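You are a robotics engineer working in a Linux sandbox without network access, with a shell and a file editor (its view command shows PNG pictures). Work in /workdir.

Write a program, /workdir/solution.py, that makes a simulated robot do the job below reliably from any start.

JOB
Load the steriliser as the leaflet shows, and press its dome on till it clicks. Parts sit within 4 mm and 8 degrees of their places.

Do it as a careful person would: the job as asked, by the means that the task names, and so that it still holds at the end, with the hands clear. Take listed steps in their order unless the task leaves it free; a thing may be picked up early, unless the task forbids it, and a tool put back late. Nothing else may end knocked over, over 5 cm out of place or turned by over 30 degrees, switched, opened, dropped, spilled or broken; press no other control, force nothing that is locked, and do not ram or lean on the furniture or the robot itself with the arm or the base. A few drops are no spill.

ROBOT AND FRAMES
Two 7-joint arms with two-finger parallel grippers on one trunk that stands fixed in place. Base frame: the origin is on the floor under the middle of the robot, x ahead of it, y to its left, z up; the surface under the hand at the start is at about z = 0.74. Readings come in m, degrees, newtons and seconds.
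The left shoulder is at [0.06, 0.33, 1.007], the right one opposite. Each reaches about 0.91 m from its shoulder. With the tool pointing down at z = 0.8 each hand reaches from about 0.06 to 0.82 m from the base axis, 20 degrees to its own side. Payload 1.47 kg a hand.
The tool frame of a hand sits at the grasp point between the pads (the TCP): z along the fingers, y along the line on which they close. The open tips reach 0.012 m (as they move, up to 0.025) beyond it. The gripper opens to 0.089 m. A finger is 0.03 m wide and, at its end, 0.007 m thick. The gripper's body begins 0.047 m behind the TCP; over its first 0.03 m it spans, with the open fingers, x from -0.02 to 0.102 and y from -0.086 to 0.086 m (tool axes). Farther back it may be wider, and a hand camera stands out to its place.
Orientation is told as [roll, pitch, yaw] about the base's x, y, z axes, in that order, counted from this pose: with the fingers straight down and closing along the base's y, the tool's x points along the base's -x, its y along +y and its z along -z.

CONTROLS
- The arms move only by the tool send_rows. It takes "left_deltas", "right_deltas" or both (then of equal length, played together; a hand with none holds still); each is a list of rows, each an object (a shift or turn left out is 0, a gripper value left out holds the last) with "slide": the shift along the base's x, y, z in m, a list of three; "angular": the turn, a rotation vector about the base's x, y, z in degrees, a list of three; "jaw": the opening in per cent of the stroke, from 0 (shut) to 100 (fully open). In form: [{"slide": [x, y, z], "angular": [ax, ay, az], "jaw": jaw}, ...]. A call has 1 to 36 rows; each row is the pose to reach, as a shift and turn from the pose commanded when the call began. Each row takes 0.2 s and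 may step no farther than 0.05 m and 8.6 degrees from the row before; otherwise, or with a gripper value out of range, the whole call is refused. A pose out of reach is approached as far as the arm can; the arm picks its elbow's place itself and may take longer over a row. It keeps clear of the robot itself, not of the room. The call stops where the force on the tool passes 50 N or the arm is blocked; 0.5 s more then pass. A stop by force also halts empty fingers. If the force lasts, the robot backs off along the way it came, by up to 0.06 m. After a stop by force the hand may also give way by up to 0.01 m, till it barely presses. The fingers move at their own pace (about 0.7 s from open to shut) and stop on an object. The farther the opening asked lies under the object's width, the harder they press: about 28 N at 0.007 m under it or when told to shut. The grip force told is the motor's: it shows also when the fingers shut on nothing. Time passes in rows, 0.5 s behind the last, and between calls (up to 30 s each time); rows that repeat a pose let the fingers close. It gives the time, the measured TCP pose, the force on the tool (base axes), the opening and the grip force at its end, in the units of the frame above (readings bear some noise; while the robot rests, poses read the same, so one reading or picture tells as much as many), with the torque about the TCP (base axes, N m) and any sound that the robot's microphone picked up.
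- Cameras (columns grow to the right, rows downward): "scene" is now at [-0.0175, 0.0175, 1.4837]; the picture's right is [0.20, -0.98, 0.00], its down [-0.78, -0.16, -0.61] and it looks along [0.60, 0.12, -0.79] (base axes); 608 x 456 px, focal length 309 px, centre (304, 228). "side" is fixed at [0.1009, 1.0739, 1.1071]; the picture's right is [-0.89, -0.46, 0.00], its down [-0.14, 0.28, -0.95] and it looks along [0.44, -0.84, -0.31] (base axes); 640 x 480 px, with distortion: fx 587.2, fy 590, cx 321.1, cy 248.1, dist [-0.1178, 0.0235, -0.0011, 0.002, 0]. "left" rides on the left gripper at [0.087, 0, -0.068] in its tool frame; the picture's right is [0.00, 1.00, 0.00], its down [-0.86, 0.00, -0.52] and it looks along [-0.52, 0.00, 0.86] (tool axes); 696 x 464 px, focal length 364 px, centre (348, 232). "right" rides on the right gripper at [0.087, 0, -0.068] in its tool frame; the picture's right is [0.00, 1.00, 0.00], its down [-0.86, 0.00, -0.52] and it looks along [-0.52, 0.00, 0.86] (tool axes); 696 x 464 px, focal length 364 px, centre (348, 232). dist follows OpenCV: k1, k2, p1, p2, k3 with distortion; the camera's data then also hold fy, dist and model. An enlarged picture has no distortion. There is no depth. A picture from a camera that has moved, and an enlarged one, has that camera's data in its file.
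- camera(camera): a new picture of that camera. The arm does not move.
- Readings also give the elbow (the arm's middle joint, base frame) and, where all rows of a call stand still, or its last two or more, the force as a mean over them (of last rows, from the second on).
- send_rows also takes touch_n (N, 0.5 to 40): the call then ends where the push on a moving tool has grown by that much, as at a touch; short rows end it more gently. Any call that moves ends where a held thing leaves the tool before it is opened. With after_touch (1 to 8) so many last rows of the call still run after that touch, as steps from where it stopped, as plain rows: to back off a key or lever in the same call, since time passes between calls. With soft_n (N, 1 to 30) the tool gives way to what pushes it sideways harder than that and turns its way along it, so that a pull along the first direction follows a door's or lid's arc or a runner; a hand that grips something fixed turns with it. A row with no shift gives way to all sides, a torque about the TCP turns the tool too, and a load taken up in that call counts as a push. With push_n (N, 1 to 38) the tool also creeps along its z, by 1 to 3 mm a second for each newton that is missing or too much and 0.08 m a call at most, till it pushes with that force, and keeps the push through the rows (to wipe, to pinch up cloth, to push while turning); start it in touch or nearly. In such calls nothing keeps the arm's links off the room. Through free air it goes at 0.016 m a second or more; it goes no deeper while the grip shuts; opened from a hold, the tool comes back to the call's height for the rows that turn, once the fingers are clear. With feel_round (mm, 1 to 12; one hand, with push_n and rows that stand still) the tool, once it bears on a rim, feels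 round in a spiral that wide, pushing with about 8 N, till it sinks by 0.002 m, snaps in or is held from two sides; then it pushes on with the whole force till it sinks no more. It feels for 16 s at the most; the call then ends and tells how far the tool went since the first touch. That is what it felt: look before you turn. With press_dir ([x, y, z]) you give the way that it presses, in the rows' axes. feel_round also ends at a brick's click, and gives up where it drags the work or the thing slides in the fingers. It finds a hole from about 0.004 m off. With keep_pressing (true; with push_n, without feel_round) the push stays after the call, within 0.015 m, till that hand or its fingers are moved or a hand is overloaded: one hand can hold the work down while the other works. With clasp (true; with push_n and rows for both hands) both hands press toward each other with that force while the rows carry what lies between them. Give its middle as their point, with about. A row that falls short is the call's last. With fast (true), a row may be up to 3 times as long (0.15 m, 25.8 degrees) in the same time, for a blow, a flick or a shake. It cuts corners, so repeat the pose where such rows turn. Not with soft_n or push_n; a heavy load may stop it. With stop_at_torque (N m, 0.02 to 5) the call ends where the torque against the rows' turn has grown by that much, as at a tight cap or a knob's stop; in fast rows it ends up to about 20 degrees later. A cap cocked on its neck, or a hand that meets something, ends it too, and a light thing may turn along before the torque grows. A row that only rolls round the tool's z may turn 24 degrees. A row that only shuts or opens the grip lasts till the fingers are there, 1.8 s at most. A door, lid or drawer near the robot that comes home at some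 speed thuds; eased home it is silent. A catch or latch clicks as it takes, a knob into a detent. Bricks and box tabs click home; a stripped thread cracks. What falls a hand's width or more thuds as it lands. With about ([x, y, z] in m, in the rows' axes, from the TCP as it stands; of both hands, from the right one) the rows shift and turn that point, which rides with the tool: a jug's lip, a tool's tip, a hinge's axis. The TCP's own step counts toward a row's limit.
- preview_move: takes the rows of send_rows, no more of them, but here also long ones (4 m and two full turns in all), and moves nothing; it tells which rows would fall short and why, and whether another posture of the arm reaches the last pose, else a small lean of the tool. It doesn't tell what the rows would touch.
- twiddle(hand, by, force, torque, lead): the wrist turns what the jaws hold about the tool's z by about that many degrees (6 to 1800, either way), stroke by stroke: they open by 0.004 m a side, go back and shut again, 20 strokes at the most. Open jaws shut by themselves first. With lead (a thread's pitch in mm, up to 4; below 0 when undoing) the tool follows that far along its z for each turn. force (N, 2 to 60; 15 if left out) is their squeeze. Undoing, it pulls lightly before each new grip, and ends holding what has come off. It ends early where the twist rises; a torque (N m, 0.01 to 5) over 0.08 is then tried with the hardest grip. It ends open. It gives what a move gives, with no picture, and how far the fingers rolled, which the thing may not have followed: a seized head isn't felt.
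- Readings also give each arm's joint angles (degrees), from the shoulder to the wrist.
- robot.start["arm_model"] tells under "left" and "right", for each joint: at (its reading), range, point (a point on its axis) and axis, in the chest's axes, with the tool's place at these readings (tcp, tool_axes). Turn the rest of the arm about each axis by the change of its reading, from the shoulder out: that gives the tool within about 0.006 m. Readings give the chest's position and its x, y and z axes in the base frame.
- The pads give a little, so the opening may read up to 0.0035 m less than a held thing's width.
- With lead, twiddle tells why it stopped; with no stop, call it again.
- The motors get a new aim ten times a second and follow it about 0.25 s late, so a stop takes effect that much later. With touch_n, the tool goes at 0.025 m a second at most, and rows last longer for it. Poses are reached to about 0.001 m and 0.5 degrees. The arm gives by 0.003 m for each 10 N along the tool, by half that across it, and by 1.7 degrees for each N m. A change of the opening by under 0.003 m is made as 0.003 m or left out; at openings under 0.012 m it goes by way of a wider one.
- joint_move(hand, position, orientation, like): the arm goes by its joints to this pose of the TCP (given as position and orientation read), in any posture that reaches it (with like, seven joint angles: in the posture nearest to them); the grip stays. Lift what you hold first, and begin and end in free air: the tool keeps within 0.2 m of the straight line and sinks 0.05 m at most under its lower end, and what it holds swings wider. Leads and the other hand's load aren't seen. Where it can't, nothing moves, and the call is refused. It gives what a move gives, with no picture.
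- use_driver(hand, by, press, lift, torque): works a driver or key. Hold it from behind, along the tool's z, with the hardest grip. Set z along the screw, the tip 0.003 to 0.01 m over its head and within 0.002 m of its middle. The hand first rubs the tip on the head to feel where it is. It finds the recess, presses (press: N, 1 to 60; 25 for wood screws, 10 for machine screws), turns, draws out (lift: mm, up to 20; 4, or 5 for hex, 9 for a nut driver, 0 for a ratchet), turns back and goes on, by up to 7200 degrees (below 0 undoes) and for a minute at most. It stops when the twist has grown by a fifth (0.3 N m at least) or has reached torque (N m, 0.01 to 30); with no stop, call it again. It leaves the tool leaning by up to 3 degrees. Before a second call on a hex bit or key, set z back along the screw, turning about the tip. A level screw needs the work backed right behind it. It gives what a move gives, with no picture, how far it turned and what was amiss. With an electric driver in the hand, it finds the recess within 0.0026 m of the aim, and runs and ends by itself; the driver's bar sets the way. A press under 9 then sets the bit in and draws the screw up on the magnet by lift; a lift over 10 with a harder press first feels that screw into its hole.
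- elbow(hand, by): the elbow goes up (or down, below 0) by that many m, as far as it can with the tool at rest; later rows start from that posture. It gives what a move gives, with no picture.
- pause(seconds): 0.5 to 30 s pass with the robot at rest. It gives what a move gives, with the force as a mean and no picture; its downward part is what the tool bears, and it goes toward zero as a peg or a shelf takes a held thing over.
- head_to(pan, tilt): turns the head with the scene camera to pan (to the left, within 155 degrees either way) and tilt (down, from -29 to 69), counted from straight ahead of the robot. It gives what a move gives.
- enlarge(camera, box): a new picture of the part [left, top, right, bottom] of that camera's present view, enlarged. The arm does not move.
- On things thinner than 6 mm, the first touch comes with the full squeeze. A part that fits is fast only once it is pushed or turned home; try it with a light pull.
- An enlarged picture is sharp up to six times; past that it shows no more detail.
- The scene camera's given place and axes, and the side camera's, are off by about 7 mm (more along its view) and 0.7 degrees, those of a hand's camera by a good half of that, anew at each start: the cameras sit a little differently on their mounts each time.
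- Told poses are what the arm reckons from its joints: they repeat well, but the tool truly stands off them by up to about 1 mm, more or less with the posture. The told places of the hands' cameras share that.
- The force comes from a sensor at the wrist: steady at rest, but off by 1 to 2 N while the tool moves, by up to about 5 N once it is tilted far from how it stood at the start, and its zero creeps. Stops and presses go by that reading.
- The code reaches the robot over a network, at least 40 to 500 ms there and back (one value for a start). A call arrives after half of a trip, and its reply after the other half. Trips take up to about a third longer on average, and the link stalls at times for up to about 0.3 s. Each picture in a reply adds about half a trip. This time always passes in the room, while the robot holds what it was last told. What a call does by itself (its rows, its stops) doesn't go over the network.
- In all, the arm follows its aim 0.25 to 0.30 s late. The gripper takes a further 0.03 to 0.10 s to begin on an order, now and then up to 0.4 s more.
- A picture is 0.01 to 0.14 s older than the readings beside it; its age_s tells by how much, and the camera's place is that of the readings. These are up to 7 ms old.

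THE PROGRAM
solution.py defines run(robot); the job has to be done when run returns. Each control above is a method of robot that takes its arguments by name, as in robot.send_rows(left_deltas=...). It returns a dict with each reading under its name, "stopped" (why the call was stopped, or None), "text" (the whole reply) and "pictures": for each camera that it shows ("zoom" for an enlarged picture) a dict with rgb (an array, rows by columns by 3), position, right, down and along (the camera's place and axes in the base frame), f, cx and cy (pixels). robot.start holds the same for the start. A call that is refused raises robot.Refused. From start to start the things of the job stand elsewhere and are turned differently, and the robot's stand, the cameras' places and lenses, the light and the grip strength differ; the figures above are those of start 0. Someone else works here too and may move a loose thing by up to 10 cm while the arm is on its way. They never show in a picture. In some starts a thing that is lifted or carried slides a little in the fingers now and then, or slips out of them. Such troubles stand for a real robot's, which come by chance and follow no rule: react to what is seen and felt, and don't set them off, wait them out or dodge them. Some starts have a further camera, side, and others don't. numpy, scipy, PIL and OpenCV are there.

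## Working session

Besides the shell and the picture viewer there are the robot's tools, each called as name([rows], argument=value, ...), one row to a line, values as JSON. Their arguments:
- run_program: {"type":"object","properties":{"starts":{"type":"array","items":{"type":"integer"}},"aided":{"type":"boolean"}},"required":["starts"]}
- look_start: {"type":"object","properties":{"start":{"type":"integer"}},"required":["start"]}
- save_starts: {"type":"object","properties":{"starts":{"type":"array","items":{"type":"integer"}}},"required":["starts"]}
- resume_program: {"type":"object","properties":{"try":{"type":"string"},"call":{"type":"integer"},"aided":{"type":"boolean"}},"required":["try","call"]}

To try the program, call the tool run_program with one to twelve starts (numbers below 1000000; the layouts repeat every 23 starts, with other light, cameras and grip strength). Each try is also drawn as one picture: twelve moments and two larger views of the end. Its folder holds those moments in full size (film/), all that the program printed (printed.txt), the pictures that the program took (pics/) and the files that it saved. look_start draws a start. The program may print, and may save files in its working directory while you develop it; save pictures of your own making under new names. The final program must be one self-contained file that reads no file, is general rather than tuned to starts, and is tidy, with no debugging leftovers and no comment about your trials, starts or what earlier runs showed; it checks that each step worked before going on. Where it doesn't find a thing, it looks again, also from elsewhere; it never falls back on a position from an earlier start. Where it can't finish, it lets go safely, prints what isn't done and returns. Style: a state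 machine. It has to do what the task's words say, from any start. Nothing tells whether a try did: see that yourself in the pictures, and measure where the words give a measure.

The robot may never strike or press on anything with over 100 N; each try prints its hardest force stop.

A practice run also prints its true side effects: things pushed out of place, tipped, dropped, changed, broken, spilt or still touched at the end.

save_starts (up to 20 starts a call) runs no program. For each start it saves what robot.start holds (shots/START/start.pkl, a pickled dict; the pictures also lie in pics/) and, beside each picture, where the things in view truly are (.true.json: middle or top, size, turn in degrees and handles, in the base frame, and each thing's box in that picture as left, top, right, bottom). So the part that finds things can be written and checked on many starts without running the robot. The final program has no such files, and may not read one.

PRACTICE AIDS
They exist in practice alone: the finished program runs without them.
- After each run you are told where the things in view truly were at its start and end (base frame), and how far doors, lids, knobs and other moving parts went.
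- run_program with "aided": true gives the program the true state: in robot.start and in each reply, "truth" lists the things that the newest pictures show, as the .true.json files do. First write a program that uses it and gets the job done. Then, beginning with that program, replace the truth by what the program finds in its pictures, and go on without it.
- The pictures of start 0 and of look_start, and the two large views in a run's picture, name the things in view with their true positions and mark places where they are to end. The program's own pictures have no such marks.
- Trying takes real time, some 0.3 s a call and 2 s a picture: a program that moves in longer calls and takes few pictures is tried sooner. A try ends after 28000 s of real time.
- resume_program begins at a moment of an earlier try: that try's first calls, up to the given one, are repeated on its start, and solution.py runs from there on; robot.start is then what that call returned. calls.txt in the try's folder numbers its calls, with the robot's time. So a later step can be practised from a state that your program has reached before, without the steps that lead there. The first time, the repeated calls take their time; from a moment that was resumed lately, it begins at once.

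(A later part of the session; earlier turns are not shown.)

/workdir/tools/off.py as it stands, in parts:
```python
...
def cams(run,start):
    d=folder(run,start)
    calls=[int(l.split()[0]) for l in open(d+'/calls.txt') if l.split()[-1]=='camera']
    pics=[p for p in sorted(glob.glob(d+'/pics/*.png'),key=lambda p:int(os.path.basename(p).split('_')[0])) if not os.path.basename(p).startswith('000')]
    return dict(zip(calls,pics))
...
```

run_program(starts=[20,21,22,47,48,52,56,61,62,63,76,87])

```text
start 20: the program ran to its end; ended at 722 s after 409 calls; force stops 0; side effects: none; picture: runs/023_start20/film.png
truly, at the start (base frame, m): steriliser base middle [0.607, 0.201, 0.761], turned -90.0 degrees; peg rack middle [0.662, 0.551, 0.779], turned -173.0 degrees; upturned bottle middle [0.417, 0.674, 0.796], turned 165.0 degrees; bottle collar middle [0.441, 0.131, 0.75], turned 39.0 degrees; latex teat middle [0.452, -0.086, 0.759], turned -78.0 degrees; upturned bottle middle [0.68, 0.367, 0.796], turned 165.0 degrees; bottle collar middle [0.407, 0.048, 0.75], turned -67.0 degrees; latex teat middle [0.559, -0.258, 0.759], turned -157.0 degrees; upturned bottle middle [0.514, 0.642, 0.765], turned 119.0 degrees; bottle collar middle [0.377, -0.068, 0.75], turned -163.0 degrees; latex teat middle [0.42, -0.174, 0.759], turned 166.0 degrees; soother middle [0.382, 0.34, 0.759], turned -148.0 degrees; soother middle [0.381, 0.246, 0.759], turned 84.0 degrees; steriliser dome middle [0.631, -0.067, 0.819], turned -179.0 degrees; draining board middle [0.425, 0.4, 0.76], turned -90.0 degrees
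truly, at the end (base frame, m): steriliser base middle [0.608, 0.2, 0.761], turned -90.0 degrees; peg rack middle [0.608, 0.199, 0.797], turned 162.0 degrees; upturned bottle middle [0.587, 0.132, 0.818], turned 96.0 degrees; bottle collar middle [0.544, 0.167, 0.772], turned 79.0 degrees; latex teat middle [0.631, 0.265, 0.801], turned -80.0 degrees; upturned bottle middle [0.675, 0.177, 0.818], turned 147.0 degrees; bottle collar middle [0.64, 0.136, 0.772], turned -68.0 degrees; latex teat middle [0.595, 0.175, 0.773], turned -5.0 degrees; upturned bottle middle [0.542, 0.22, 0.818], turned -20.0 degrees; bottle collar middle [0.63, 0.265, 0.772], turned 95.0 degrees; latex teat middle [0.64, 0.136, 0.801], turned 161.0 degrees; soother middle [0.577, 0.261, 0.788], turned 145.0 degrees; soother middle [0.671, 0.23, 0.788], turned 81.0 degrees; steriliser dome middle [0.608, 0.2, 0.849], turned -156.0 degrees; draining board middle [0.425, 0.4, 0.76], turned -90.0 degrees
Done: the steriliser is loaded and its dome has clicked.

start 21: the program ran to its end; ended at 678 s after 410 calls; force stops 0; side effects: none; picture: runs/023_start21/film.png
truly, at the start (base frame, m): steriliser base middle [0.704, 0.201, 0.761], turned -86.0 degrees; peg rack middle [0.729, 0.495, 0.779], turned -12.0 degrees; upturned bottle middle [0.439, 0.552, 0.796], turned 63.0 degrees; bottle collar middle [0.492, 0.155, 0.75], turned 30.0 degrees; latex teat middle [0.555, -0.083, 0.759], turned -38.0 degrees; upturned bottle middle [0.581, 0.696, 0.796], turned -37.0 degrees; bottle collar middle [0.512, 0.025, 0.75], turned 173.0 degrees; latex teat middle [0.71, 0.008, 0.759], turned -88.0 degrees; upturned bottle middle [0.503, 0.357, 0.806], turned -143.0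 degrees; bottle collar middle [0.475, -0.103, 0.75], turned -83.0 degrees; latex teat middle [0.517, -0.232, 0.759], turned 166.0 degrees; soother middle [0.459, 0.242, 0.763], turned 150.0 degrees; soother middle [0.611, 0.019, 0.763], turned 123.0 degrees; steriliser dome middle [0.797, -0.188, 0.819], turned -100.0 degrees; draining board middle [0.525, 0.4, 0.76], turned -90.0 degrees
truly, at the end (base frame, m): steriliser base middle [0.705, 0.2, 0.761], turned -86.0 degrees; peg rack middle [0.705, 0.2, 0.797], turned -52.0 degrees; upturned bottle middle [0.75, 0.145, 0.818], turned 31.0 degrees; bottle collar middle [0.714, 0.269, 0.772], turned 92.0 degrees; latex teat middle [0.714, 0.269, 0.801], turned -23.0 degrees; upturned bottle middle [0.663, 0.254, 0.818], turned -76.0 degrees; bottle collar middle [0.651, 0.157, 0.772], turned -167.0 degrees; latex teat middle [0.651, 0.156, 0.801], turned -76.0 degrees; upturned bottle middle [0.761, 0.243, 0.818], turned -166.0 degrees; bottle collar middle [0.775, 0.192, 0.772], turned -6.0 degrees; latex teat middle [0.776, 0.192, 0.801], turned -145.0 degrees; soother middle [0.697, 0.13, 0.788], turned 144.0 degrees; soother middle [0.636, 0.207, 0.788], turned 143.0 degrees; steriliser dome middle [0.705, 0.2, 0.849], turned -39.0 degrees; draining board middle [0.525, 0.4, 0.76], turned -90.0 degrees
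Done: the steriliser is loaded and its dome has clicked.

start 22: the program ran to its end; ended at 981 s after 541 calls; force stops 0; side effects: none; picture: runs/023_start22/film.png
truly, at the start (base frame, m): steriliser base middle [0.713, 0.023, 0.761], turned 176.0 degrees; peg rack middle [0.721, 0.298, 0.779], turned -172.0 degrees; upturned bottle middle [0.381, 0.283, 0.796], turned 61.0 degrees; bottle collar middle [0.497, -0.13, 0.75], turned -131.0 degrees; latex teat middle [0.553, -0.54, 0.759], turned 50.0 degrees; upturned bottle middle [0.543, 0.442, 0.796], turned -63.0 degrees; bottle collar middle [0.419, -0.115, 0.75], turned 41.0 degrees; latex teat middle [0.414, -0.188, 0.759], turned 46.0 degrees; upturned bottle middle [0.407, 0.199, 0.796], turned -177.0 degrees; bottle collar middle [0.474, -0.309, 0.75], turned 154.0 degrees; latex teat middle [0.482, -0.422, 0.759], turned -100.0 degrees; soother middle [0.419, 0.081, 0.763], turned 96.0 degrees; soother middle [0.466, -0.006, 0.759], turned 20.0 degrees; steriliser dome middle [0.693, -0.338, 0.819], turned 144.0 degrees; draining board middle [0.475, 0.2, 0.76], turned -90.0 degrees
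truly, at the end (base frame, m): steriliser base middle [0.713, 0.023, 0.761], turned 176.0 degrees; peg rack middle [0.715, 0.023, 0.797], turned 156.0 degrees; upturned bottle middle [0.78, -0.005, 0.818], turned 3.0 degrees; bottle collar middle [0.744, 0.088, 0.772], turned -176.0 degrees; latex teat middle [0.74, -0.042, 0.801], turned 93.0 degrees; upturned bottle middle [0.652, 0.052, 0.818], turned -94.0 degrees; bottle collar middle [0.741, -0.043, 0.772], turned 30.0 degrees; latex teat middle [0.744, 0.087, 0.801], turned 105.0 degrees; upturned bottle middle [0.687, -0.04, 0.818], turned 146.0 degrees; bottle collar middle [0.65, -0.001, 0.772], turned -156.0 degrees; latex teat middle [0.65, -0.001, 0.801], turned -2.0 degrees; soother middle [0.781, 0.048, 0.788], turned 49.0 degrees; soother middle [0.691, 0.088, 0.788], turned -43.0 degrees; steriliser dome middle [0.713, 0.023, 0.849], turned 172.0 degrees
grasp interrupted: the fingers did not close on the part
grasp interrupted: the fingers did not close on the part
grasp interrupted: the fingers did not close on the part
Done: the steriliser is loaded and its dome has clicked.

start 47: the program ran to its end; ended at 680 s after 413 calls; force stops 0; side effects: none; picture: runs/023_start47/film.png
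truly, at the start (base frame, m): steriliser base middle [0.639, 0.047, 0.761], turned -81.0 degrees; peg rack middle [0.649, 0.346, 0.779], turned 1.0 degrees; upturned bottle middle [0.545, 0.497, 0.796], turned -8.0 degrees; bottle collar middle [0.437, -0.076, 0.75], turned -161.0 degrees; latex teat middle [0.496, -0.425, 0.759], turned -51.0 degrees; upturned bottle middle [0.334, 0.292, 0.796], turned 74.0 degrees; bottle collar middle [0.362, -0.093, 0.75], turned -132.0 degrees; latex teat middle [0.503, -0.489, 0.759], turned 149.0 degrees; upturned bottle middle [0.398, 0.01, 0.796], turned -55.0 degrees; bottle collar middle [0.47, -0.279, 0.75], turned 39.0 degrees; latex teat middle [0.494, -0.157, 0.759], turned 99.0 degrees; soother middle [0.465, 0.237, 0.759], turned -40.0 degrees; soother middle [0.468, 0.357, 0.759], turned -98.0 degrees; steriliser dome middle [0.68, -0.255, 0.819], turned -104.0 degrees; draining board middle [0.425, 0.25, 0.76], turned -90.0 degrees
truly, at the end (base frame, m): steriliser base middle [0.639, 0.047, 0.761], turned -81.0 degrees; peg rack middle [0.64, 0.047, 0.797], turned -20.0 degrees; upturned bottle middle [0.706, 0.023, 0.818], turned -57.0 degrees; bottle collar middle [0.704, 0.078, 0.772], turned -113.0 degrees; latex teat middle [0.617, -0.02, 0.801], turned 7.0 degrees; upturned bottle middle [0.576, 0.07, 0.818], turned 69.0 degrees; bottle collar middle [0.616, -0.02, 0.772], turned -103.0 degrees; latex teat middle [0.61, 0.11, 0.801], turned -107.0 degrees; upturned bottle middle [0.665, 0.112, 0.818], turned -23.0 degrees; bottle collar middle [0.611, 0.11, 0.772], turned 92.0 degrees; latex teat middle [0.704, 0.076, 0.801], turned 104.0 degrees; soother middle [0.67, -0.016, 0.788], turned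 177.0 degrees; soother middle [0.578, 0.016, 0.788], turned 107.0 degrees; steriliser dome middle [0.639, 0.047, 0.849], turned -79.0 degrees; draining board middle [0.425, 0.25, 0.76], turned -90.0 degrees
Done: the steriliser is loaded and its dome has clicked.

start 48: the program ran to its end; ended at 670 s after 404 calls; force stops 0; side effects: none; picture: runs/023_start48/film.png
truly, at the start (base frame, m): steriliser base middle [0.737, 0.081, 0.761], turned -112.0 degrees; peg rack middle [0.768, 0.408, 0.779], turned -145.0 degrees; upturned bottle middle [0.493, 0.546, 0.796], turned 89.0 degrees; bottle collar middle [0.531, -0.007, 0.75], turned -154.0 degrees; latex teat middle [0.507, -0.392, 0.759], turned 122.0 degrees; upturned bottle middle [0.552, 0.439, 0.806], turned 79.0 degrees; bottle collar middle [0.535, -0.123, 0.75], turned -125.0 degrees; latex teat middle [0.462, -0.174, 0.759], turned 82.0 degrees; upturned bottle middle [0.474, 0.339, 0.796], turned 4.0 degrees; bottle collar middle [0.496, -0.283, 0.75], turned 81.0 degrees; latex teat middle [0.466, -0.093, 0.759], turned 143.0 degrees; soother middle [0.572, 0.333, 0.759], turned -79.0 degrees; soother middle [0.486, -0.018, 0.754], turned 176.0 degrees; steriliser dome middle [0.724, -0.259, 0.819], turned -160.0 degrees; draining board middle [0.525, 0.3, 0.76], turned -90.0 degrees
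truly, at the end (base frame, m): steriliser base middle [0.737, 0.081, 0.761], turned -112.0 degrees; peg rack middle [0.737, 0.081, 0.797], turned -168.0 degrees; upturned bottle middle [0.753, 0.013, 0.818], turned 3.0 degrees; bottle collar middle [0.7, 0.022, 0.772], turned -134.0 degrees; latex teat middle [0.7, 0.022, 0.801], turned 149.0 degrees; upturned bottle middle [0.806, 0.095, 0.818], turned 7.0 degrees; bottle collar middle [0.722, 0.15, 0.772], turned -115.0 degrees; latex teat middle [0.796, 0.043, 0.801], turned 128.0 degrees; upturned bottle middle [0.67, 0.066, 0.818], turned -5.0 degrees; bottle collar middle [0.794, 0.044, 0.772], turned 74.0 degrees; latex teat middle [0.722, 0.15, 0.801], turned 162.0 degrees; soother middle [0.774, 0.14, 0.788], turned 100.0 degrees; soother middle [0.678, 0.119, 0.788], turned 162.0 degrees; steriliser dome middle [0.737, 0.081, 0.849], turned -121.0 degrees; draining board middle [0.525, 0.3, 0.76], turned -90.0 degrees
Done: the steriliser is loaded and its dome has clicked.

start 52: the program ran to its end; ended at 807 s after 481 calls; force stops 0; side effects: none; picture: runs/023_start52/film.png
truly, at the start (base frame, m): steriliser base middle [0.65, 0.15, 0.761], turned -90.0 degrees; peg rack middle [0.669, 0.384, 0.779], turned -179.0 degrees; upturned bottle middle [0.607, 0.54, 0.796], turned 136.0 degrees; bottle collar middle [0.5, -0.117, 0.75], turned 66.0 degrees; latex teat middle [0.421, -0.012, 0.759], turned 42.0 degrees; upturned bottle middle [0.604, 0.49, 0.765], turned 96.0 degrees; bottle collar middle [0.474, 0.074, 0.75], turned 59.0 degrees; latex teat middle [0.543, -0.201, 0.759], turned 63.0 degrees; upturned bottle middle [0.409, 0.291, 0.796], turned -5.0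 degrees; bottle collar middle [0.5, -0.044, 0.75], turned 111.0 degrees; latex teat middle [0.436, -0.231, 0.759], turned 12.0 degrees; soother middle [0.4, 0.191, 0.763], turned -97.0 degrees; soother middle [0.492, 0.234, 0.772], turned 63.0 degrees; steriliser dome middle [0.733, -0.177, 0.819], turned -85.0 degrees; draining board middle [0.475, 0.35, 0.76], turned -90.0 degrees
truly, at the end (base frame, m): steriliser base middle [0.65, 0.15, 0.761], turned -90.0 degrees; peg rack middle [0.651, 0.149, 0.797], turned 170.0 degrees; upturned bottle middle [0.721, 0.137, 0.818], turned 109.0 degrees; bottle collar middle [0.594, 0.108, 0.772], turned 117.0 degrees; latex teat middle [0.692, 0.091, 0.801], turned 25.0 degrees; upturned bottle middle [0.583, 0.161, 0.818], turned -31.0 degrees; bottle collar middle [0.692, 0.091, 0.772], turned 85.0 degrees; latex teat middle [0.593, 0.109, 0.801], turned 68.0 degrees; upturned bottle middle [0.64, 0.079, 0.818], turned -27.0 degrees; bottle collar middle [0.664, 0.218, 0.772], turned 91.0 degrees; latex teat middle [0.663, 0.218, 0.801], turned 56.0 degrees; soother middle [0.611, 0.206, 0.788], turned -71.0 degrees; soother middle [0.709, 0.19, 0.788], turned 60.0 degrees; steriliser dome middle [0.65, 0.15, 0.849], turned -42.0 degrees; draining board middle [0.475, 0.35, 0.76], turned -90.0 degrees
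grasp interrupted: stopped in row 4 (left hand): the held thing left the tool; the commanded pose is now the measured one
carry interrupted: stopped (left hand): the held thing left the tool; the commanded pose is now the measured one
Done: the steriliser is loaded and its dome has clicked.

start 56: the program ran to its end; ended at 673 s after 406 calls; force stops 0; side effects: none; picture: runs/023_start56/film.png
truly, at the start (base frame, m): steriliser base middle [0.627, 0.095, 0.761], turned 179.0 degrees; peg rack middle [0.663, 0.395, 0.779], turned -93.0 degrees; upturned bottle middle [0.426, 0.327, 0.806], turned 150.0 degrees; bottle collar middle [0.457, -0.028, 0.75], turned 166.0 degrees; latex teat middle [0.453, -0.302, 0.759], turned 72.0 degrees; upturned bottle middle [0.48, 0.518, 0.796], turned -180.0 degrees; bottle collar middle [0.409, -0.24, 0.75], turned 174.0 degrees; latex teat middle [0.505, -0.456, 0.759], turned 142.0 degrees; upturned bottle middle [0.371, 0.166, 0.796], turned 91.0 degrees; bottle collar middle [0.42, -0.383, 0.75], turned -11.0 degrees; latex teat middle [0.476, -0.184, 0.759], turned -7.0 degrees; soother middle [0.352, 0.074, 0.763], turned -95.0 degrees; soother middle [0.424, 0.044, 0.763], turned 69.0 degrees; steriliser dome middle [0.654, -0.208, 0.819], turned 160.0 degrees; draining board middle [0.425, 0.25, 0.76], turned -90.0 degrees
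truly, at the end (base frame, m): steriliser base middle [0.627, 0.095, 0.761], turned 179.0 degrees; peg rack middle [0.629, 0.096, 0.797], turned -111.0 degrees; upturned bottle middle [0.695, 0.07, 0.818], turned 120.0 degrees; bottle collar middle [0.693, 0.123, 0.772], turned -83.0 degrees; latex teat middle [0.564, 0.121, 0.801], turned 73.0 degrees; upturned bottle middle [0.605, 0.03, 0.818], turned 131.0 degrees; bottle collar middle [0.657, 0.032, 0.772], turned 169.0 degrees; latex teat middle [0.657, 0.031, 0.801], turned -143.0 degrees; upturned bottle middle [0.655, 0.161, 0.818], turned 104.0 degrees; bottle collar middle [0.564, 0.121, 0.772], turned -24.0 degrees; latex teat middle [0.693, 0.123, 0.801], turned 28.0 degrees; soother middle [0.6, 0.159, 0.788], turned -70.0 degrees; soother middle [0.564, 0.067, 0.788], turned 87.0 degrees; steriliser dome middle [0.627, 0.095, 0.849], turned -167.0 degrees; draining board middle [0.425, 0.25, 0.76], turned -90.0 degrees
Done: the steriliser is loaded and its dome has clicked.

start 61: the program ran to its end; ended at 722 s after 411 calls; force stops 0; side effects: none; picture: runs/023_start61/film.png
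truly, at the start (base frame, m): steriliser base middle [0.669, 0.213, 0.761], turned -88.0 degrees; peg rack middle [0.693, 0.486, 0.779], turned -90.0 degrees; upturned bottle middle [0.51, 0.655, 0.796], turned 3.0 degrees; bottle collar middle [0.452, -0.005, 0.75], turned 113.0 degrees; latex teat middle [0.534, 0.009, 0.759], turned 89.0 degrees; upturned bottle middle [0.383, 0.561, 0.796], turned -27.0 degrees; bottle collar middle [0.431, -0.078, 0.75], turned -27.0 degrees; latex teat middle [0.518, -0.266, 0.759], turned 49.0 degrees; upturned bottle middle [0.564, 0.352, 0.765], turned 87.0 degrees; bottle collar middle [0.54, -0.17, 0.75], turned -88.0 degrees; latex teat middle [0.467, -0.185, 0.759], turned 94.0 degrees; soother middle [0.457, 0.265, 0.764], turned -174.0 degrees; soother middle [0.404, 0.216, 0.763], turned -93.0 degrees; steriliser dome middle [0.712, -0.097, 0.819], turned -11.0 degrees; draining board middle [0.475, 0.4, 0.76], turned -90.0 degrees
truly, at the end (base frame, m): steriliser base middle [0.669, 0.213, 0.761], turned -88.0 degrees; peg rack middle [0.669, 0.214, 0.797], turned -115.0 degrees; upturned bottle middle [0.733, 0.184, 0.818], turned -36.0 degrees; bottle collar middle [0.606, 0.244, 0.772], turned 130.0 degrees; latex teat middle [0.735, 0.237, 0.801], turned 158.0 degrees; upturned bottle middle [0.7, 0.277, 0.818], turned -64.0 degrees; bottle collar middle [0.693, 0.148, 0.772], turned -46.0 degrees; latex teat middle [0.605, 0.243, 0.801], turned 140.0 degrees; upturned bottle middle [0.639, 0.15, 0.818], turned -161.0 degrees; bottle collar middle [0.735, 0.237, 0.772], turned -33.0 degrees; latex teat middle [0.692, 0.148, 0.801], turned 140.0 degrees; soother middle [0.603, 0.189, 0.788], turned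 88.0 degrees; soother middle [0.645, 0.28, 0.788], turned -82.0 degrees; steriliser dome middle [0.669, 0.213, 0.849], turned 27.0 degrees; draining board middle [0.475, 0.4, 0.76], turned -90.0 degrees
Done: the steriliser is loaded and its dome has clicked.

start 62: the program ran to its end; ended at 710 s after 439 calls; force stops 0; side effects: none; picture: runs/023_start62/film.png
truly, at the start (base frame, m): steriliser base middle [0.749, 0.09, 0.761], turned -175.0 degrees; peg rack middle [0.763, 0.41, 0.779], turned -67.0 degrees; upturned bottle middle [0.548, 0.555, 0.796], turned -10.0 degrees; bottle collar middle [0.561, -0.014, 0.75], turned -155.0 degrees; latex teat middle [0.559, -0.25, 0.759], turned 31.0 degrees; upturned bottle middle [0.644, 0.32, 0.764], turned -90.0 degrees; bottle collar middle [0.541, -0.15, 0.75], turned 107.0 degrees; latex teat middle [0.573, -0.356, 0.759], turned -120.0 degrees; upturned bottle middle [0.463, 0.533, 0.796], turned -169.0 degrees; bottle collar middle [0.471, -0.194, 0.75], turned -166.0 degrees; latex teat middle [0.461, -0.431, 0.759], turned 151.0 degrees; soother middle [0.466, 0.131, 0.763], turned 11.0 degrees; soother middle [0.451, 0.245, 0.763], turned 44.0 degrees; steriliser dome middle [0.764, -0.185, 0.819], turned -82.0 degrees; draining board middle [0.525, 0.3, 0.76], turned -90.0 degrees
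truly, at the end (base frame, m): steriliser base middle [0.75, 0.09, 0.761], turned -175.0 degrees; peg rack middle [0.748, 0.09, 0.797], turned -102.0 degrees; upturned bottle middle [0.818, 0.074, 0.818], turned -8.0 degrees; bottle collar middle [0.68, 0.104, 0.772], turned -93.0 degrees; latex teat middle [0.807, 0.127, 0.801], turned 63.0 degrees; upturned bottle middle [0.733, 0.021, 0.818], turned -58.0 degrees; bottle collar middle [0.807, 0.126, 0.772], turned -144.0 degrees; latex teat middle [0.679, 0.104, 0.801], turned -41.0 degrees; upturned bottle middle [0.763, 0.157, 0.818], turned -160.0 degrees; bottle collar middle [0.787, 0.03, 0.772], turned 156.0 degrees; latex teat middle [0.786, 0.03, 0.801], turned 119.0 degrees; soother middle [0.711, 0.148, 0.788], turned 26.0 degrees; soother middle [0.69, 0.052, 0.788], turned 46.0 degrees; steriliser dome middle [0.75, 0.09, 0.849], turned -77.0 degrees; draining board middle [0.525, 0.3, 0.76], turned -90.0 degrees
Done: the steriliser is loaded and its dome has clicked.

start 63: the program ran to its end; ended at 734 s after 453 calls; force stops 0; side effects: none; picture: runs/023_start63/film.png
truly, at the start (base frame, m): steriliser base middle [0.717, 0.032, 0.761], turned -79.0 degrees; peg rack middle [0.762, 0.337, 0.779], turned 86.0 degrees; upturned bottle middle [0.567, 0.54, 0.796], turned -8.0 degrees; bottle collar middle [0.512, -0.016, 0.75], turned -74.0 degrees; latex teat middle [0.476, -0.25, 0.759], turned -62.0 degrees; upturned bottle middle [0.638, 0.519, 0.796], turned 92.0 degrees; bottle collar middle [0.497, -0.122, 0.75], turned 9.0 degrees; latex teat middle [0.579, -0.165, 0.759], turned -4.0 degrees; upturned bottle middle [0.462, 0.355, 0.796], turned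 -131.0 degrees; bottle collar middle [0.572, -0.364, 0.75], turned 28.0 degrees; latex teat middle [0.555, -0.462, 0.759], turned -60.0 degrees; soother middle [0.472, 0.169, 0.754], turned 80.0 degrees; soother middle [0.485, 0.093, 0.763], turned 122.0 degrees; steriliser dome middle [0.759, -0.271, 0.819], turned -169.0 degrees; draining board middle [0.525, 0.25, 0.76], turned -90.0 degrees
truly, at the end (base frame, m): steriliser base middle [0.717, 0.032, 0.761], turned -79.0 degrees; peg rack middle [0.718, 0.032, 0.797], turned 65.0 degrees; upturned bottle middle [0.689, -0.033, 0.818], turned -83.0 degrees; bottle collar middle [0.695, 0.097, 0.772], turned -123.0 degrees; latex teat middle [0.695, 0.097, 0.801], turned -70.0 degrees; upturned bottle middle [0.749, 0.095, 0.818], turned 66.0 degrees; bottle collar middle [0.782, 0.002, 0.772], turned 108.0 degrees; latex teat middle [0.782, 0.002, 0.801], turned -15.0 degrees; upturned bottle middle [0.656, 0.061, 0.818], turned -165.0 degrees; bottle collar middle [0.653, 0.009, 0.772], turned 109.0 degrees; latex teat middle [0.653, 0.008, 0.801], turned -18.0 degrees; soother middle [0.784, 0.057, 0.788], turned -21.0 degrees; soother middle [0.743, -0.034, 0.788], turned 150.0 degrees; steriliser dome middle [0.717, 0.032, 0.849], turned -135.0 degrees
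grasp interrupted: stopped in row 4 (left hand): the held thing left the tool; the commanded pose is now the measured one
Done: the steriliser is loaded and its dome has clicked.

start 76: the program ran to its end; ended at 760 s after 443 calls; force stops 0; side effects: none; picture: runs/023_start76/film.png
truly, at the start (base frame, m): steriliser base middle [0.742, 0.113, 0.761], turned -97.0 degrees; peg rack middle [0.799, 0.48, 0.779], turned 83.0 degrees; upturned bottle middle [0.525, 0.46, 0.806], turned -90.0 degrees; bottle collar middle [0.455, 0.209, 0.75], turned 81.0 degrees; latex teat middle [0.577, -0.206, 0.759], turned 62.0 degrees; upturned bottle middle [0.525, 0.378, 0.806], turned -65.0 degrees; bottle collar middle [0.502, -0.174, 0.75], turned -106.0 degrees; latex teat middle [0.612, -0.367, 0.759], turned -139.0 degrees; upturned bottle middle [0.5, 0.042, 0.796], turned -41.0 degrees; bottle collar middle [0.567, -0.053, 0.75], turned 88.0 degrees; latex teat middle [0.522, -0.298, 0.759], turned -35.0 degrees; soother middle [0.458, 0.506, 0.763], turned -16.0 degrees; soother middle [0.638, 0.287, 0.763], turned -32.0 degrees; steriliser dome middle [0.762, -0.195, 0.819], turned -180.0 degrees; draining board middle [0.525, 0.3, 0.76], turned -90.0 degrees
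truly, at the end (base frame, m): steriliser base middle [0.743, 0.112, 0.761], turned -97.0 degrees; peg rack middle [0.742, 0.111, 0.797], turned 55.0 degrees; upturned bottle middle [0.704, 0.052, 0.818], turned -125.0 degrees; bottle collar middle [0.673, 0.099, 0.772], turned 112.0 degrees; latex teat middle [0.8, 0.071, 0.801], turned 35.0 degrees; upturned bottle middle [0.685, 0.15, 0.818], turned -80.0 degrees; bottle collar middle [0.799, 0.072, 0.772], turned -108.0 degrees; latex teat middle [0.674, 0.098, 0.801], turned -52.0 degrees; upturned bottle middle [0.782, 0.168, 0.818], turned 10.0 degrees; bottle collar middle [0.729, 0.18, 0.772], turned 94.0 degrees; latex teat middle [0.729, 0.18, 0.801], turned -32.0 degrees; soother middle [0.755, 0.042, 0.788], turned -44.0 degrees; soother middle [0.811, 0.124, 0.788], turned -84.0 degrees; steriliser dome middle [0.743, 0.112, 0.849], turned -176.0 degrees; draining board middle [0.525, 0.3, 0.76], turned -90.0 degrees
grasp interrupted: the fingers did not close on the part
Done: the steriliser is loaded and its dome has clicked.

start 87: the program ran to its end; ended at 821 s after 466 calls; force stops 0; side effects: none; picture: runs/023_start87/film.png
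truly, at the start (base frame, m): steriliser base middle [0.589, 0.002, 0.761], turned -90.0 degrees; peg rack middle [0.653, 0.311, 0.779], turned -27.0 degrees; upturned bottle middle [0.348, 0.109, 0.796], turned -125.0 degrees; bottle collar middle [0.351, -0.359, 0.75], turned 126.0 degrees; latex teat middle [0.413, -0.235, 0.759], turned 129.0 degrees; upturned bottle middle [0.402, 0.251, 0.806], turned 118.0 degrees; bottle collar middle [0.492, -0.333, 0.75], turned -178.0 degrees; latex teat middle [0.433, -0.099, 0.759], turned 81.0 degrees; upturned bottle middle [0.449, 0.431, 0.796], turned -69.0 degrees; bottle collar middle [0.57, -0.463, 0.75], turned 12.0 degrees; latex teat middle [0.395, -0.45, 0.759], turned -4.0 degrees; soother middle [0.425, 0.114, 0.776], turned -90.0 degrees; soother middle [0.352, -0.053, 0.763], turned -90.0 degrees; steriliser dome middle [0.671, -0.276, 0.819], turned -104.0 degrees; draining board middle [0.425, 0.2, 0.76], turned -90.0 degrees
truly, at the end (base frame, m): steriliser base middle [0.59, 0.002, 0.761], turned -90.0 degrees; peg rack middle [0.59, 0.003, 0.797], turned -62.0 degrees; upturned bottle middle [0.624, -0.058, 0.818], turned -165.0 degrees; bottle collar middle [0.528, -0.03, 0.772], turned 123.0 degrees; latex teat middle [0.611, 0.07, 0.801], turned 147.0 degrees; upturned bottle middle [0.653, 0.035, 0.818], turned 107.0 degrees; bottle collar middle [0.612, 0.069, 0.772], turned -108.0 degrees; latex teat middle [0.657, -0.018, 0.801], turned 43.0 degrees; upturned bottle middle [0.557, 0.064, 0.818], turned -109.0 degrees; bottle collar middle [0.658, -0.017, 0.772], turned 6.0 degrees; latex teat middle [0.529, -0.03, 0.801], turned 89.0 degrees; soother middle [0.57, -0.064, 0.788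], turned -108.0 degrees; soother middle [0.524, 0.022, 0.788], turned -67.0 degrees; steriliser dome middle [0.59, 0.002, 0.849], turned -85.0 degrees
grasp interrupted: the fingers did not close on the part
grasp interrupted: stopped in row 3 (left hand): the held thing left the tool; the commanded pose is now the measured one
carry interrupted: stopped (right hand): the held thing left the tool; the commanded pose is now the measured one
Done: the steriliser is loaded and its dome has clicked.
```

```bash
cd /workdir && ls runs/023_start20 runs/023_start20/film; ls runs/023_start20/pics | wc -l; head -c 1500 runs/023_start20/calls.txt; sed -n 1,40p tools/off.py; cat tools/mont.py
```

```text
runs/023_start20:
calls.txt
film
film.png
pics
printed.txt
solution.py

runs/023_start20/film:
00_0s.png
01_23s.png
02_83s.png
03_115s.png
04_152s.png
05_194s.png
06_255s.png
07_317s.png
08_392s.png
09_484s.png
10_602s.png
11_722s.png
188
1 1.1 s camera
2 1.5 s camera
3 4.2 s joint_move
4 6.7 s joint_move
5 9.0 s joint_move
6 9.2 s camera
7 12.0 s joint_move
8 12.2 s camera
9 14.9 s joint_move
10 15.2 s camera
11 18.1 s joint_move
12 20.7 s joint_move
13 20.9 s camera
14 23.4 s joint_move
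15 23.6 s camera
16 26.5 s joint_move
17 26.8 s camera
18 58.2 s joint_move
19 58.5 s camera
20 63.0 s joint_move
21 63.3 s camera
22 65.9 s joint_move
23 67.6 s joint_move
24 70.2 s joint_move
25 70.4 s camera
26 75.0 s joint_move
27 75.2 s camera
28 83.5 s joint_move
29 87.1 s joint_move
30 87.3 s camera
31 90.5 s joint_move
32 90.7 s camera
33 94.6 s joint_move
34 94.8 s camera
35 101.3 s joint_move
36 102.7 s send_rows
37 102.9 s camera
38 104.5 s send_rows
39 108.2 s send_rows
40 109.2 s send_rows
41 110.2 s send_rows
42 112.0 s send_rows
43 114.6 s send_rows
44 116.2 s send_rows
45 116.4 s camera
46 118.1 s send_rows
47 120.5 s joint_move
48 122.7 s send_rows
49 122.9 s camera
50 124.1 s send_rows
51 126.7 s send_rows
52 129.9 s send_rows
53 131.1 s send_rows
54 133.1 s send_rows
55 134.5 s send_rows
56 137.6 s joint_move
57 137.8 s camera
58 141.0 s joint_move
59 141.2 s camera
60 144.2 s joint_move
61 144.4 s camera
62 152.0 s joint_move
63 153.3 s send_rows
64 153.5 s camera
65 155.1 s send_rows
66 156.1 s send_rows
67 157.0 s send_rows
68 160.8 s send_rows
69 162.7 s send_rows
70 164.3 s send_rows
71 164.5 s camera
72 165.9 s send_rows
73 167.6 s joint_move
74 168.6 s send_rows
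75 168.8 s camera
76 172.4 s send_rows"""offline access to a try's pictures: V(run,start,call,width)"""
import sys,pickle,glob,time,os,json,re
for _f in sorted(glob.glob('/workdir/src/[0-9]*.py')): exec(compile(open(_f).read(),_f,'exec'))
_M={}
def folder(run,start): return f'/workdir/runs/{run:03d}_start{start}'
def cams(run,start):
    d=folder(run,start)
    calls=[int(l.split()[0]) for l in open(d+'/calls.txt') if l.split()[-1]=='camera']
    pics=[p for p in sorted(glob.glob(d+'/pics/*.png'),key=lambda p:int(os.path.basename(p).split('_')[0])) if not os.path.basename(p).startswith('000')]
    return dict(zip(calls,pics))
def _pic(p):
    j=json.load(open(p[:-4]+'.json')); j['rgb']=cv2.imread(p)[...,::-1]; return j
_CAM=Pose(CAMERA_SPOT,np.column_stack([[0,1,0],np.cross(CAMERA_VIEW,[0,1,0]),CAMERA_VIEW]))
def _view(p,mount,width):
    j=_pic(p); R=Rotation.from_matrix(np.column_stack([j['right'],j['down'],j['along']])).as_matrix()
    return View(j,mount,Pose(np.array(j['position']),R)*_CAM.inverse(),width)
def mounts(run,start):
    if (run,start) not in _M:
        l=[l for l in open(folder(run,start)+'/printed.txt') if 'mounts' in l][-1]; M={}
        for side,t in zip(('left','right'),re.findall(r"'\[(.*?)\]'",l)):
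            m=M[side]=Mount(); _view([p for p in cams(run,start).values() if side in p][0],m,STROKE)
            e=np.array(t.split(),float); m.error=np.r_[e[:3]*MM,e[3:]*DEGREE]
        _M[run,start]=M
    return _M[run,start]
def V(run,start,call,width=None):
    p=cams(run,start)[call]; return _view(p,mounts(run,start)['left' if 'left' in p else 'right'],width or STROKE)
def draw(view,things=(),reach=None,others=(),gain=85,zoom=1,box=None):
    im=np.clip(view.image*gain,0,255).astype(np.uint8)[...,::-1].copy()
    im=cv2.resize(im,None,fx=zoom,fy=zoom,interpolation=cv2.INTER_CUBIC)
    def dots(pts,c):
        for u,v in (view.project(pts)+.5)*zoom: 
            if abs(u)<1e4 and abs(v)<1e4: cv2.circle(im,(int(u),int(v)),1 if zoom>1 else 0,c,-1)
    for t in things:
        dots(visible_edges(t,view,others)[0],(0,255,255))
        if t.kind is bottle_kind: dots(t.pose.apply(16.5*MM*heading(np.arange(0,6.3,.3))),(255,255,0))
        if reach:
            m=edge_marks(t,view,reach*MM,others); dots(m.points+m.normals*m.gaps[:,None],(0,0,255))
    return im if box is None else im[int(box[1]*zoom):int(box[3]*zoom),int(box[0]*zoom):int(box[2]*zoom)]
def around(view,point,half,**k):
    u,v=view.project(np.array(point)); u=np.clip(u,half,view.width-half); v=np.clip(v,half,view.height-half)
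import sys,cv2,numpy as np
out=sys.argv[1]; cols=int(sys.argv[2]); sc=float(sys.argv[3]); fs=sys.argv[4:]
ims=[]
for f in fs:
    im=cv2.imread(f)
    if im is None: continue
    im=cv2.resize(im,None,fx=sc,fy=sc,interpolation=cv2.INTER_AREA if sc<1 else cv2.INTER_CUBIC)
    cv2.putText(im,'/'.join(f.split('/')[-3:]).replace('pics/','')[-30:],(3,14),0,0.45,(0,255,255),1)
    ims.append(im)
h=max(i.shape[0] for i in ims); w=max(i.shape[1] for i in ims)
rows=(len(ims)+cols-1)//cols
M=np.zeros((rows*h,cols*w,3),np.uint8)
for k,i in enumerate(ims):
    M[k//cols*h:k//cols*h+i.shape[0],k%cols*w:k%cols*w+i.shape[1]]=i
cv2.imwrite(out,M)
```

View /workdir/runs/023_start20/film.png

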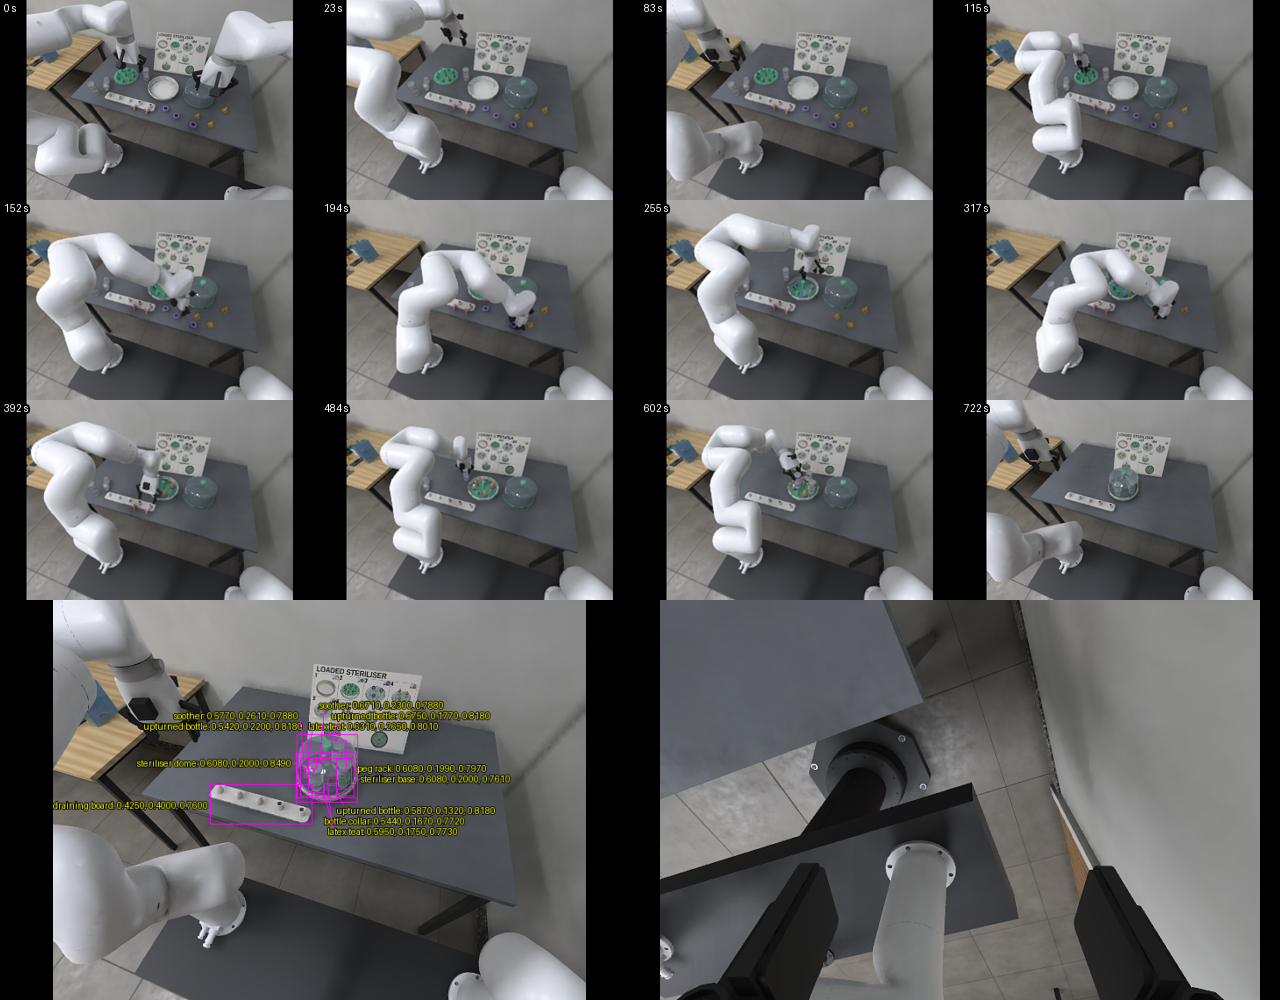

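```bash
cd /workdir && python3 - <<'PY'
import sys; sys.path.insert(0,'tools')
from off import *
c=cams(23,20)
ks=list(c)
print(ks)
ims=[]
for k in ks[-30:]:
    im=cv2.imread(c[k]); im=cv2.resize(im,None,fx=.45,fy=.45,interpolation=cv2.INTER_AREA); cv2.putText(im,str(k),(3,14),0,.5,(0,255,255),1); ims.append(im)
M=np.vstack([np.hstack(ims[i:i+5]) for i in range(0,30,5)])
cv2.imwrite('tmp/a.png',M)
PY
```

```text
[1, 2, 6, 8, 10, 13, 15, 17, 19, 21, 25, 27, 30, 32, 34, 37, 45, 49, 57, 59, 61, 64, 71, 75, 81, 86, 92, 96, 103, 108, 114, 118, 126, 129, 131, 133, 137, 145, 149, 158, 163, 171, 175, 183, 187, 193, 198, 207, 211, 213, 215, 218, 225, 229, 236, 239, 246, 250, 259, 261, 263, 265, 268, 275, 279, 287, 290, 295, 300, 307, 310, 317, 322, 329, 332, 337, 341, 349, 353, 355, 357, 360, 366, 370, 380, 382, 384, 403, 405, 407]
```

View /workdir/tmp/a.png

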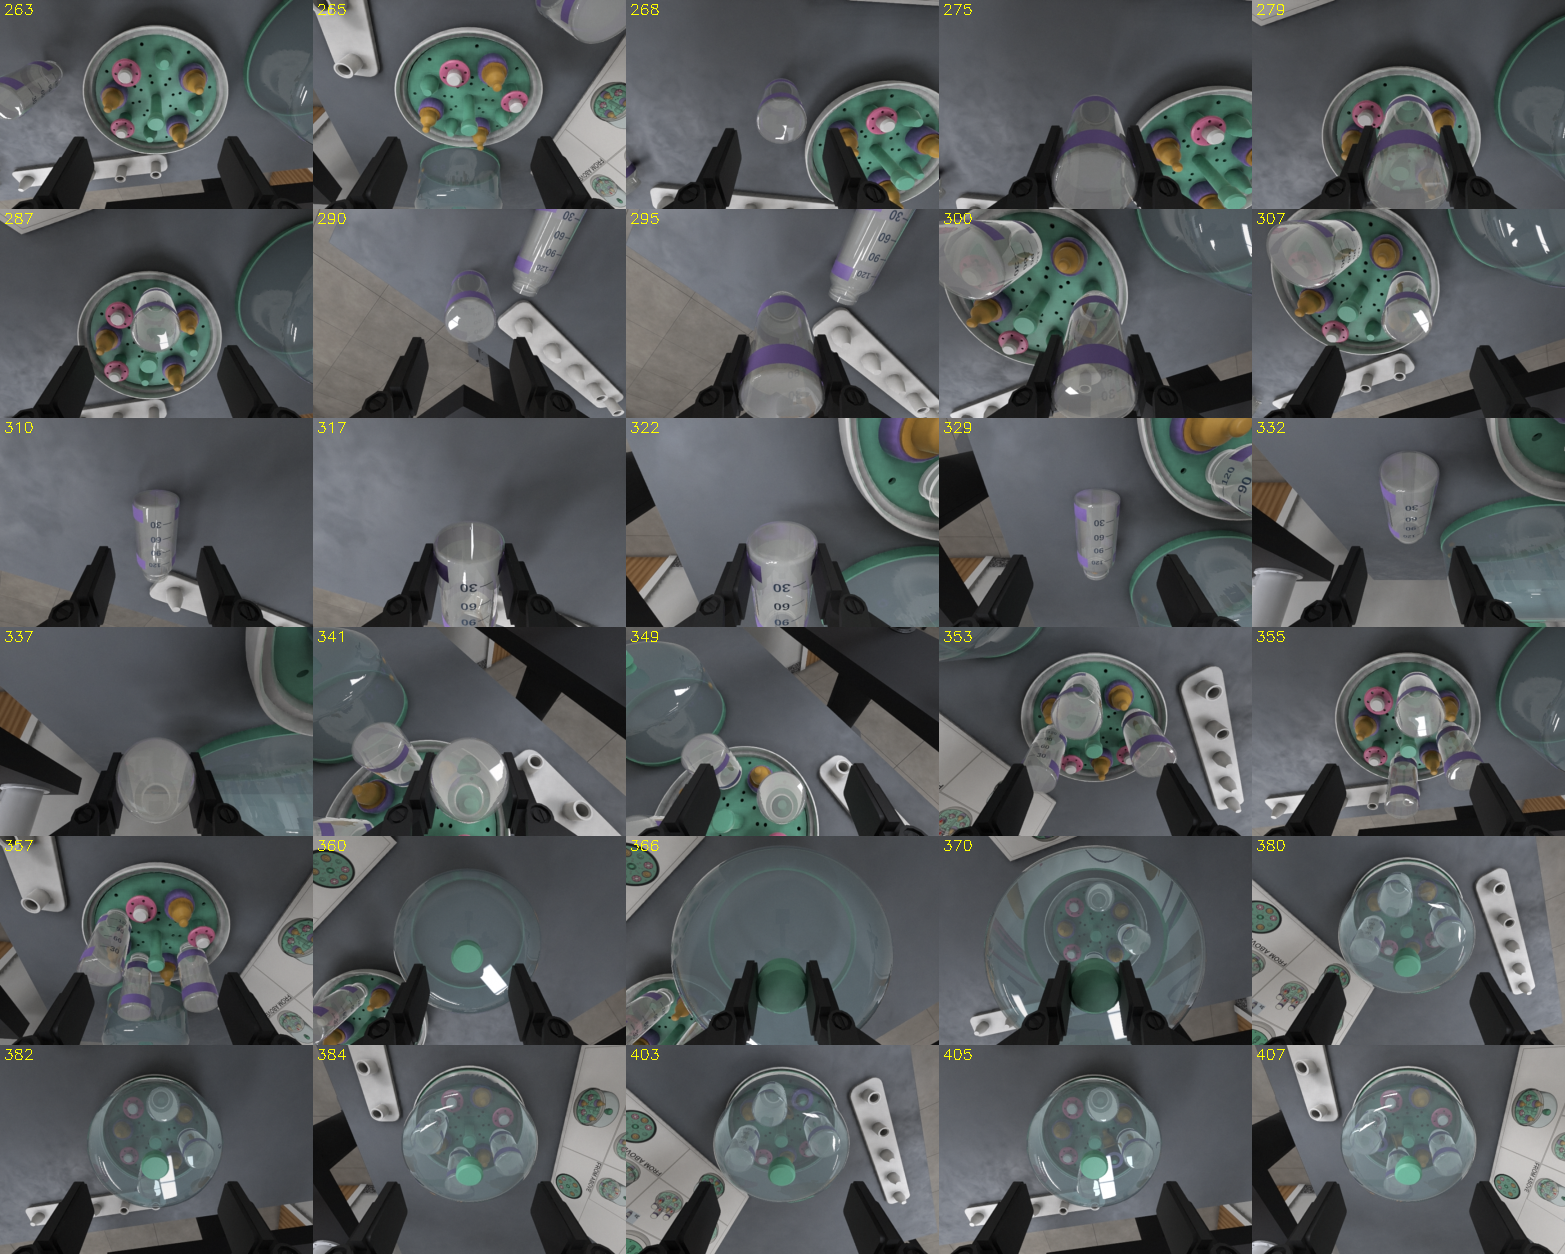

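```bash
cd /workdir && sed -n 376,410p runs/023_start20/calls.txt | tr '\n' ';'; python3 - <<'PY'
import sys; sys.path.insert(0,'tools')
from off import *
c=cams(23,20)
ims=[]
for k in (353,380,403,355,382,405):
    im=cv2.imread(c[k])[40:400,170:530]; im=np.clip(im*1.5,0,255).astype(np.uint8); im=cv2.resize(im,None,fx=1.45,fy=1.45,interpolation=cv2.INTER_CUBIC); cv2.putText(im,str(k),(3,14),0,.5,(0,255,255),1); ims.append(im)
M=np.vstack([np.hstack(ims[i:i+3]) for i in range(0,6,3)])
cv2.imwrite('tmp/a.png',M)
PY
grep -h -A14 "^PRESS" runs/022_start64/printed.txt runs/022_start60/printed.txt runs/022_start59/printed.txt| cut -c1-200 | head -50
```

```text
376 666.6 s send_rows;377 668.7 s send_rows;378 670.1 s send_rows;379 673.1 s joint_move;380 673.4 s camera;381 676.6 s joint_move;382 676.8 s camera;383 679.8 s joint_move;384 680.0 s camera;385 681.9 s send_rows;386 684.8 s joint_move;387 688.6 s send_rows;388 690.0 s send_rows;389 691.4 s send_rows;390 692.7 s send_rows;391 694.1 s send_rows;392 695.5 s send_rows;393 696.9 s send_rows;394 698.3 s send_rows;395 699.6 s send_rows;396 701.0 s send_rows;397 702.4 s send_rows;398 703.7 s send_rows;399 705.1 s send_rows;400 706.5 s send_rows;401 709.5 s joint_move;402 711.1 s send_rows;403 711.4 s camera;404 714.6 s joint_move;405 714.8 s camera;406 717.9 s joint_move;407 718.1 s camera;408 721.5 s joint_move;PRESS #391 t734
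      #392 send_ l n1 p[0.6693, 0.1683, 1.0111] w0.0 g22.4 F[0.6, -0.1, 0.1] 
      #394 send_ l n19 p[0.6674, 0.0874, 0.9531] w0.0 g22.2 F[0.6, 0.0, 0.5] TOUCH M[0.01, 0.1, 0.03]
      #408 send_ l n3 p[0.6678, 0.0866, 0.9518] w0.0 g21.6 F[-10.7, 5.2, 33.3]  heard: snap
INSPECT #409 t764
    rack off1.4 T0; dome off1.9 T0; collar off0.7 T0; collar off0.4 T0; soother off1.9 T0; collar off0.5 T0; teat off1.2 T0; teat off1.6 T0; teat off0.8 T0; soother off1.7 T0; bottle off1.3 T0; bottle
FINISH #416 t776
Done: the steriliser is loaded and its dome has clicked.
END 418 781.5 cpu 118 real 1034






--
PRESS #474 t811
      #475 send_ l n1 p[0.6302, 0.0275, 0.9944] w0.0 g22.3 F[-0.5, 0.1, 0.1] 
      #477 send_ l n19 p[0.7083, 0.1049, 0.9558] w0.0 g22.2 F[-0.6, -0.1, 0.8] TOUCH M[0.04, -0.04, 0.01]
      #493 send_ l n3 p[0.7091, 0.1044, 0.9544] w0.0 g22.1 F[-12.9, 4.4, 34.3]  heard: snap
INSPECT #494 t842
    rack off2.2 T0; dome off1.7 T0; collar off0.5 T0; soother off2.0 T0; collar off0.5 T0; teat off0.8 T0; soother off1.9 T0; bottle off0.8 T0; bottle off1.8 T0; bottle off1.3 T0; collar off1.3 T0; te
FINISH #502 t853
Done: the steriliser is loaded and its dome has clicked.
END 504 857.0 cpu 117 real 1106
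```

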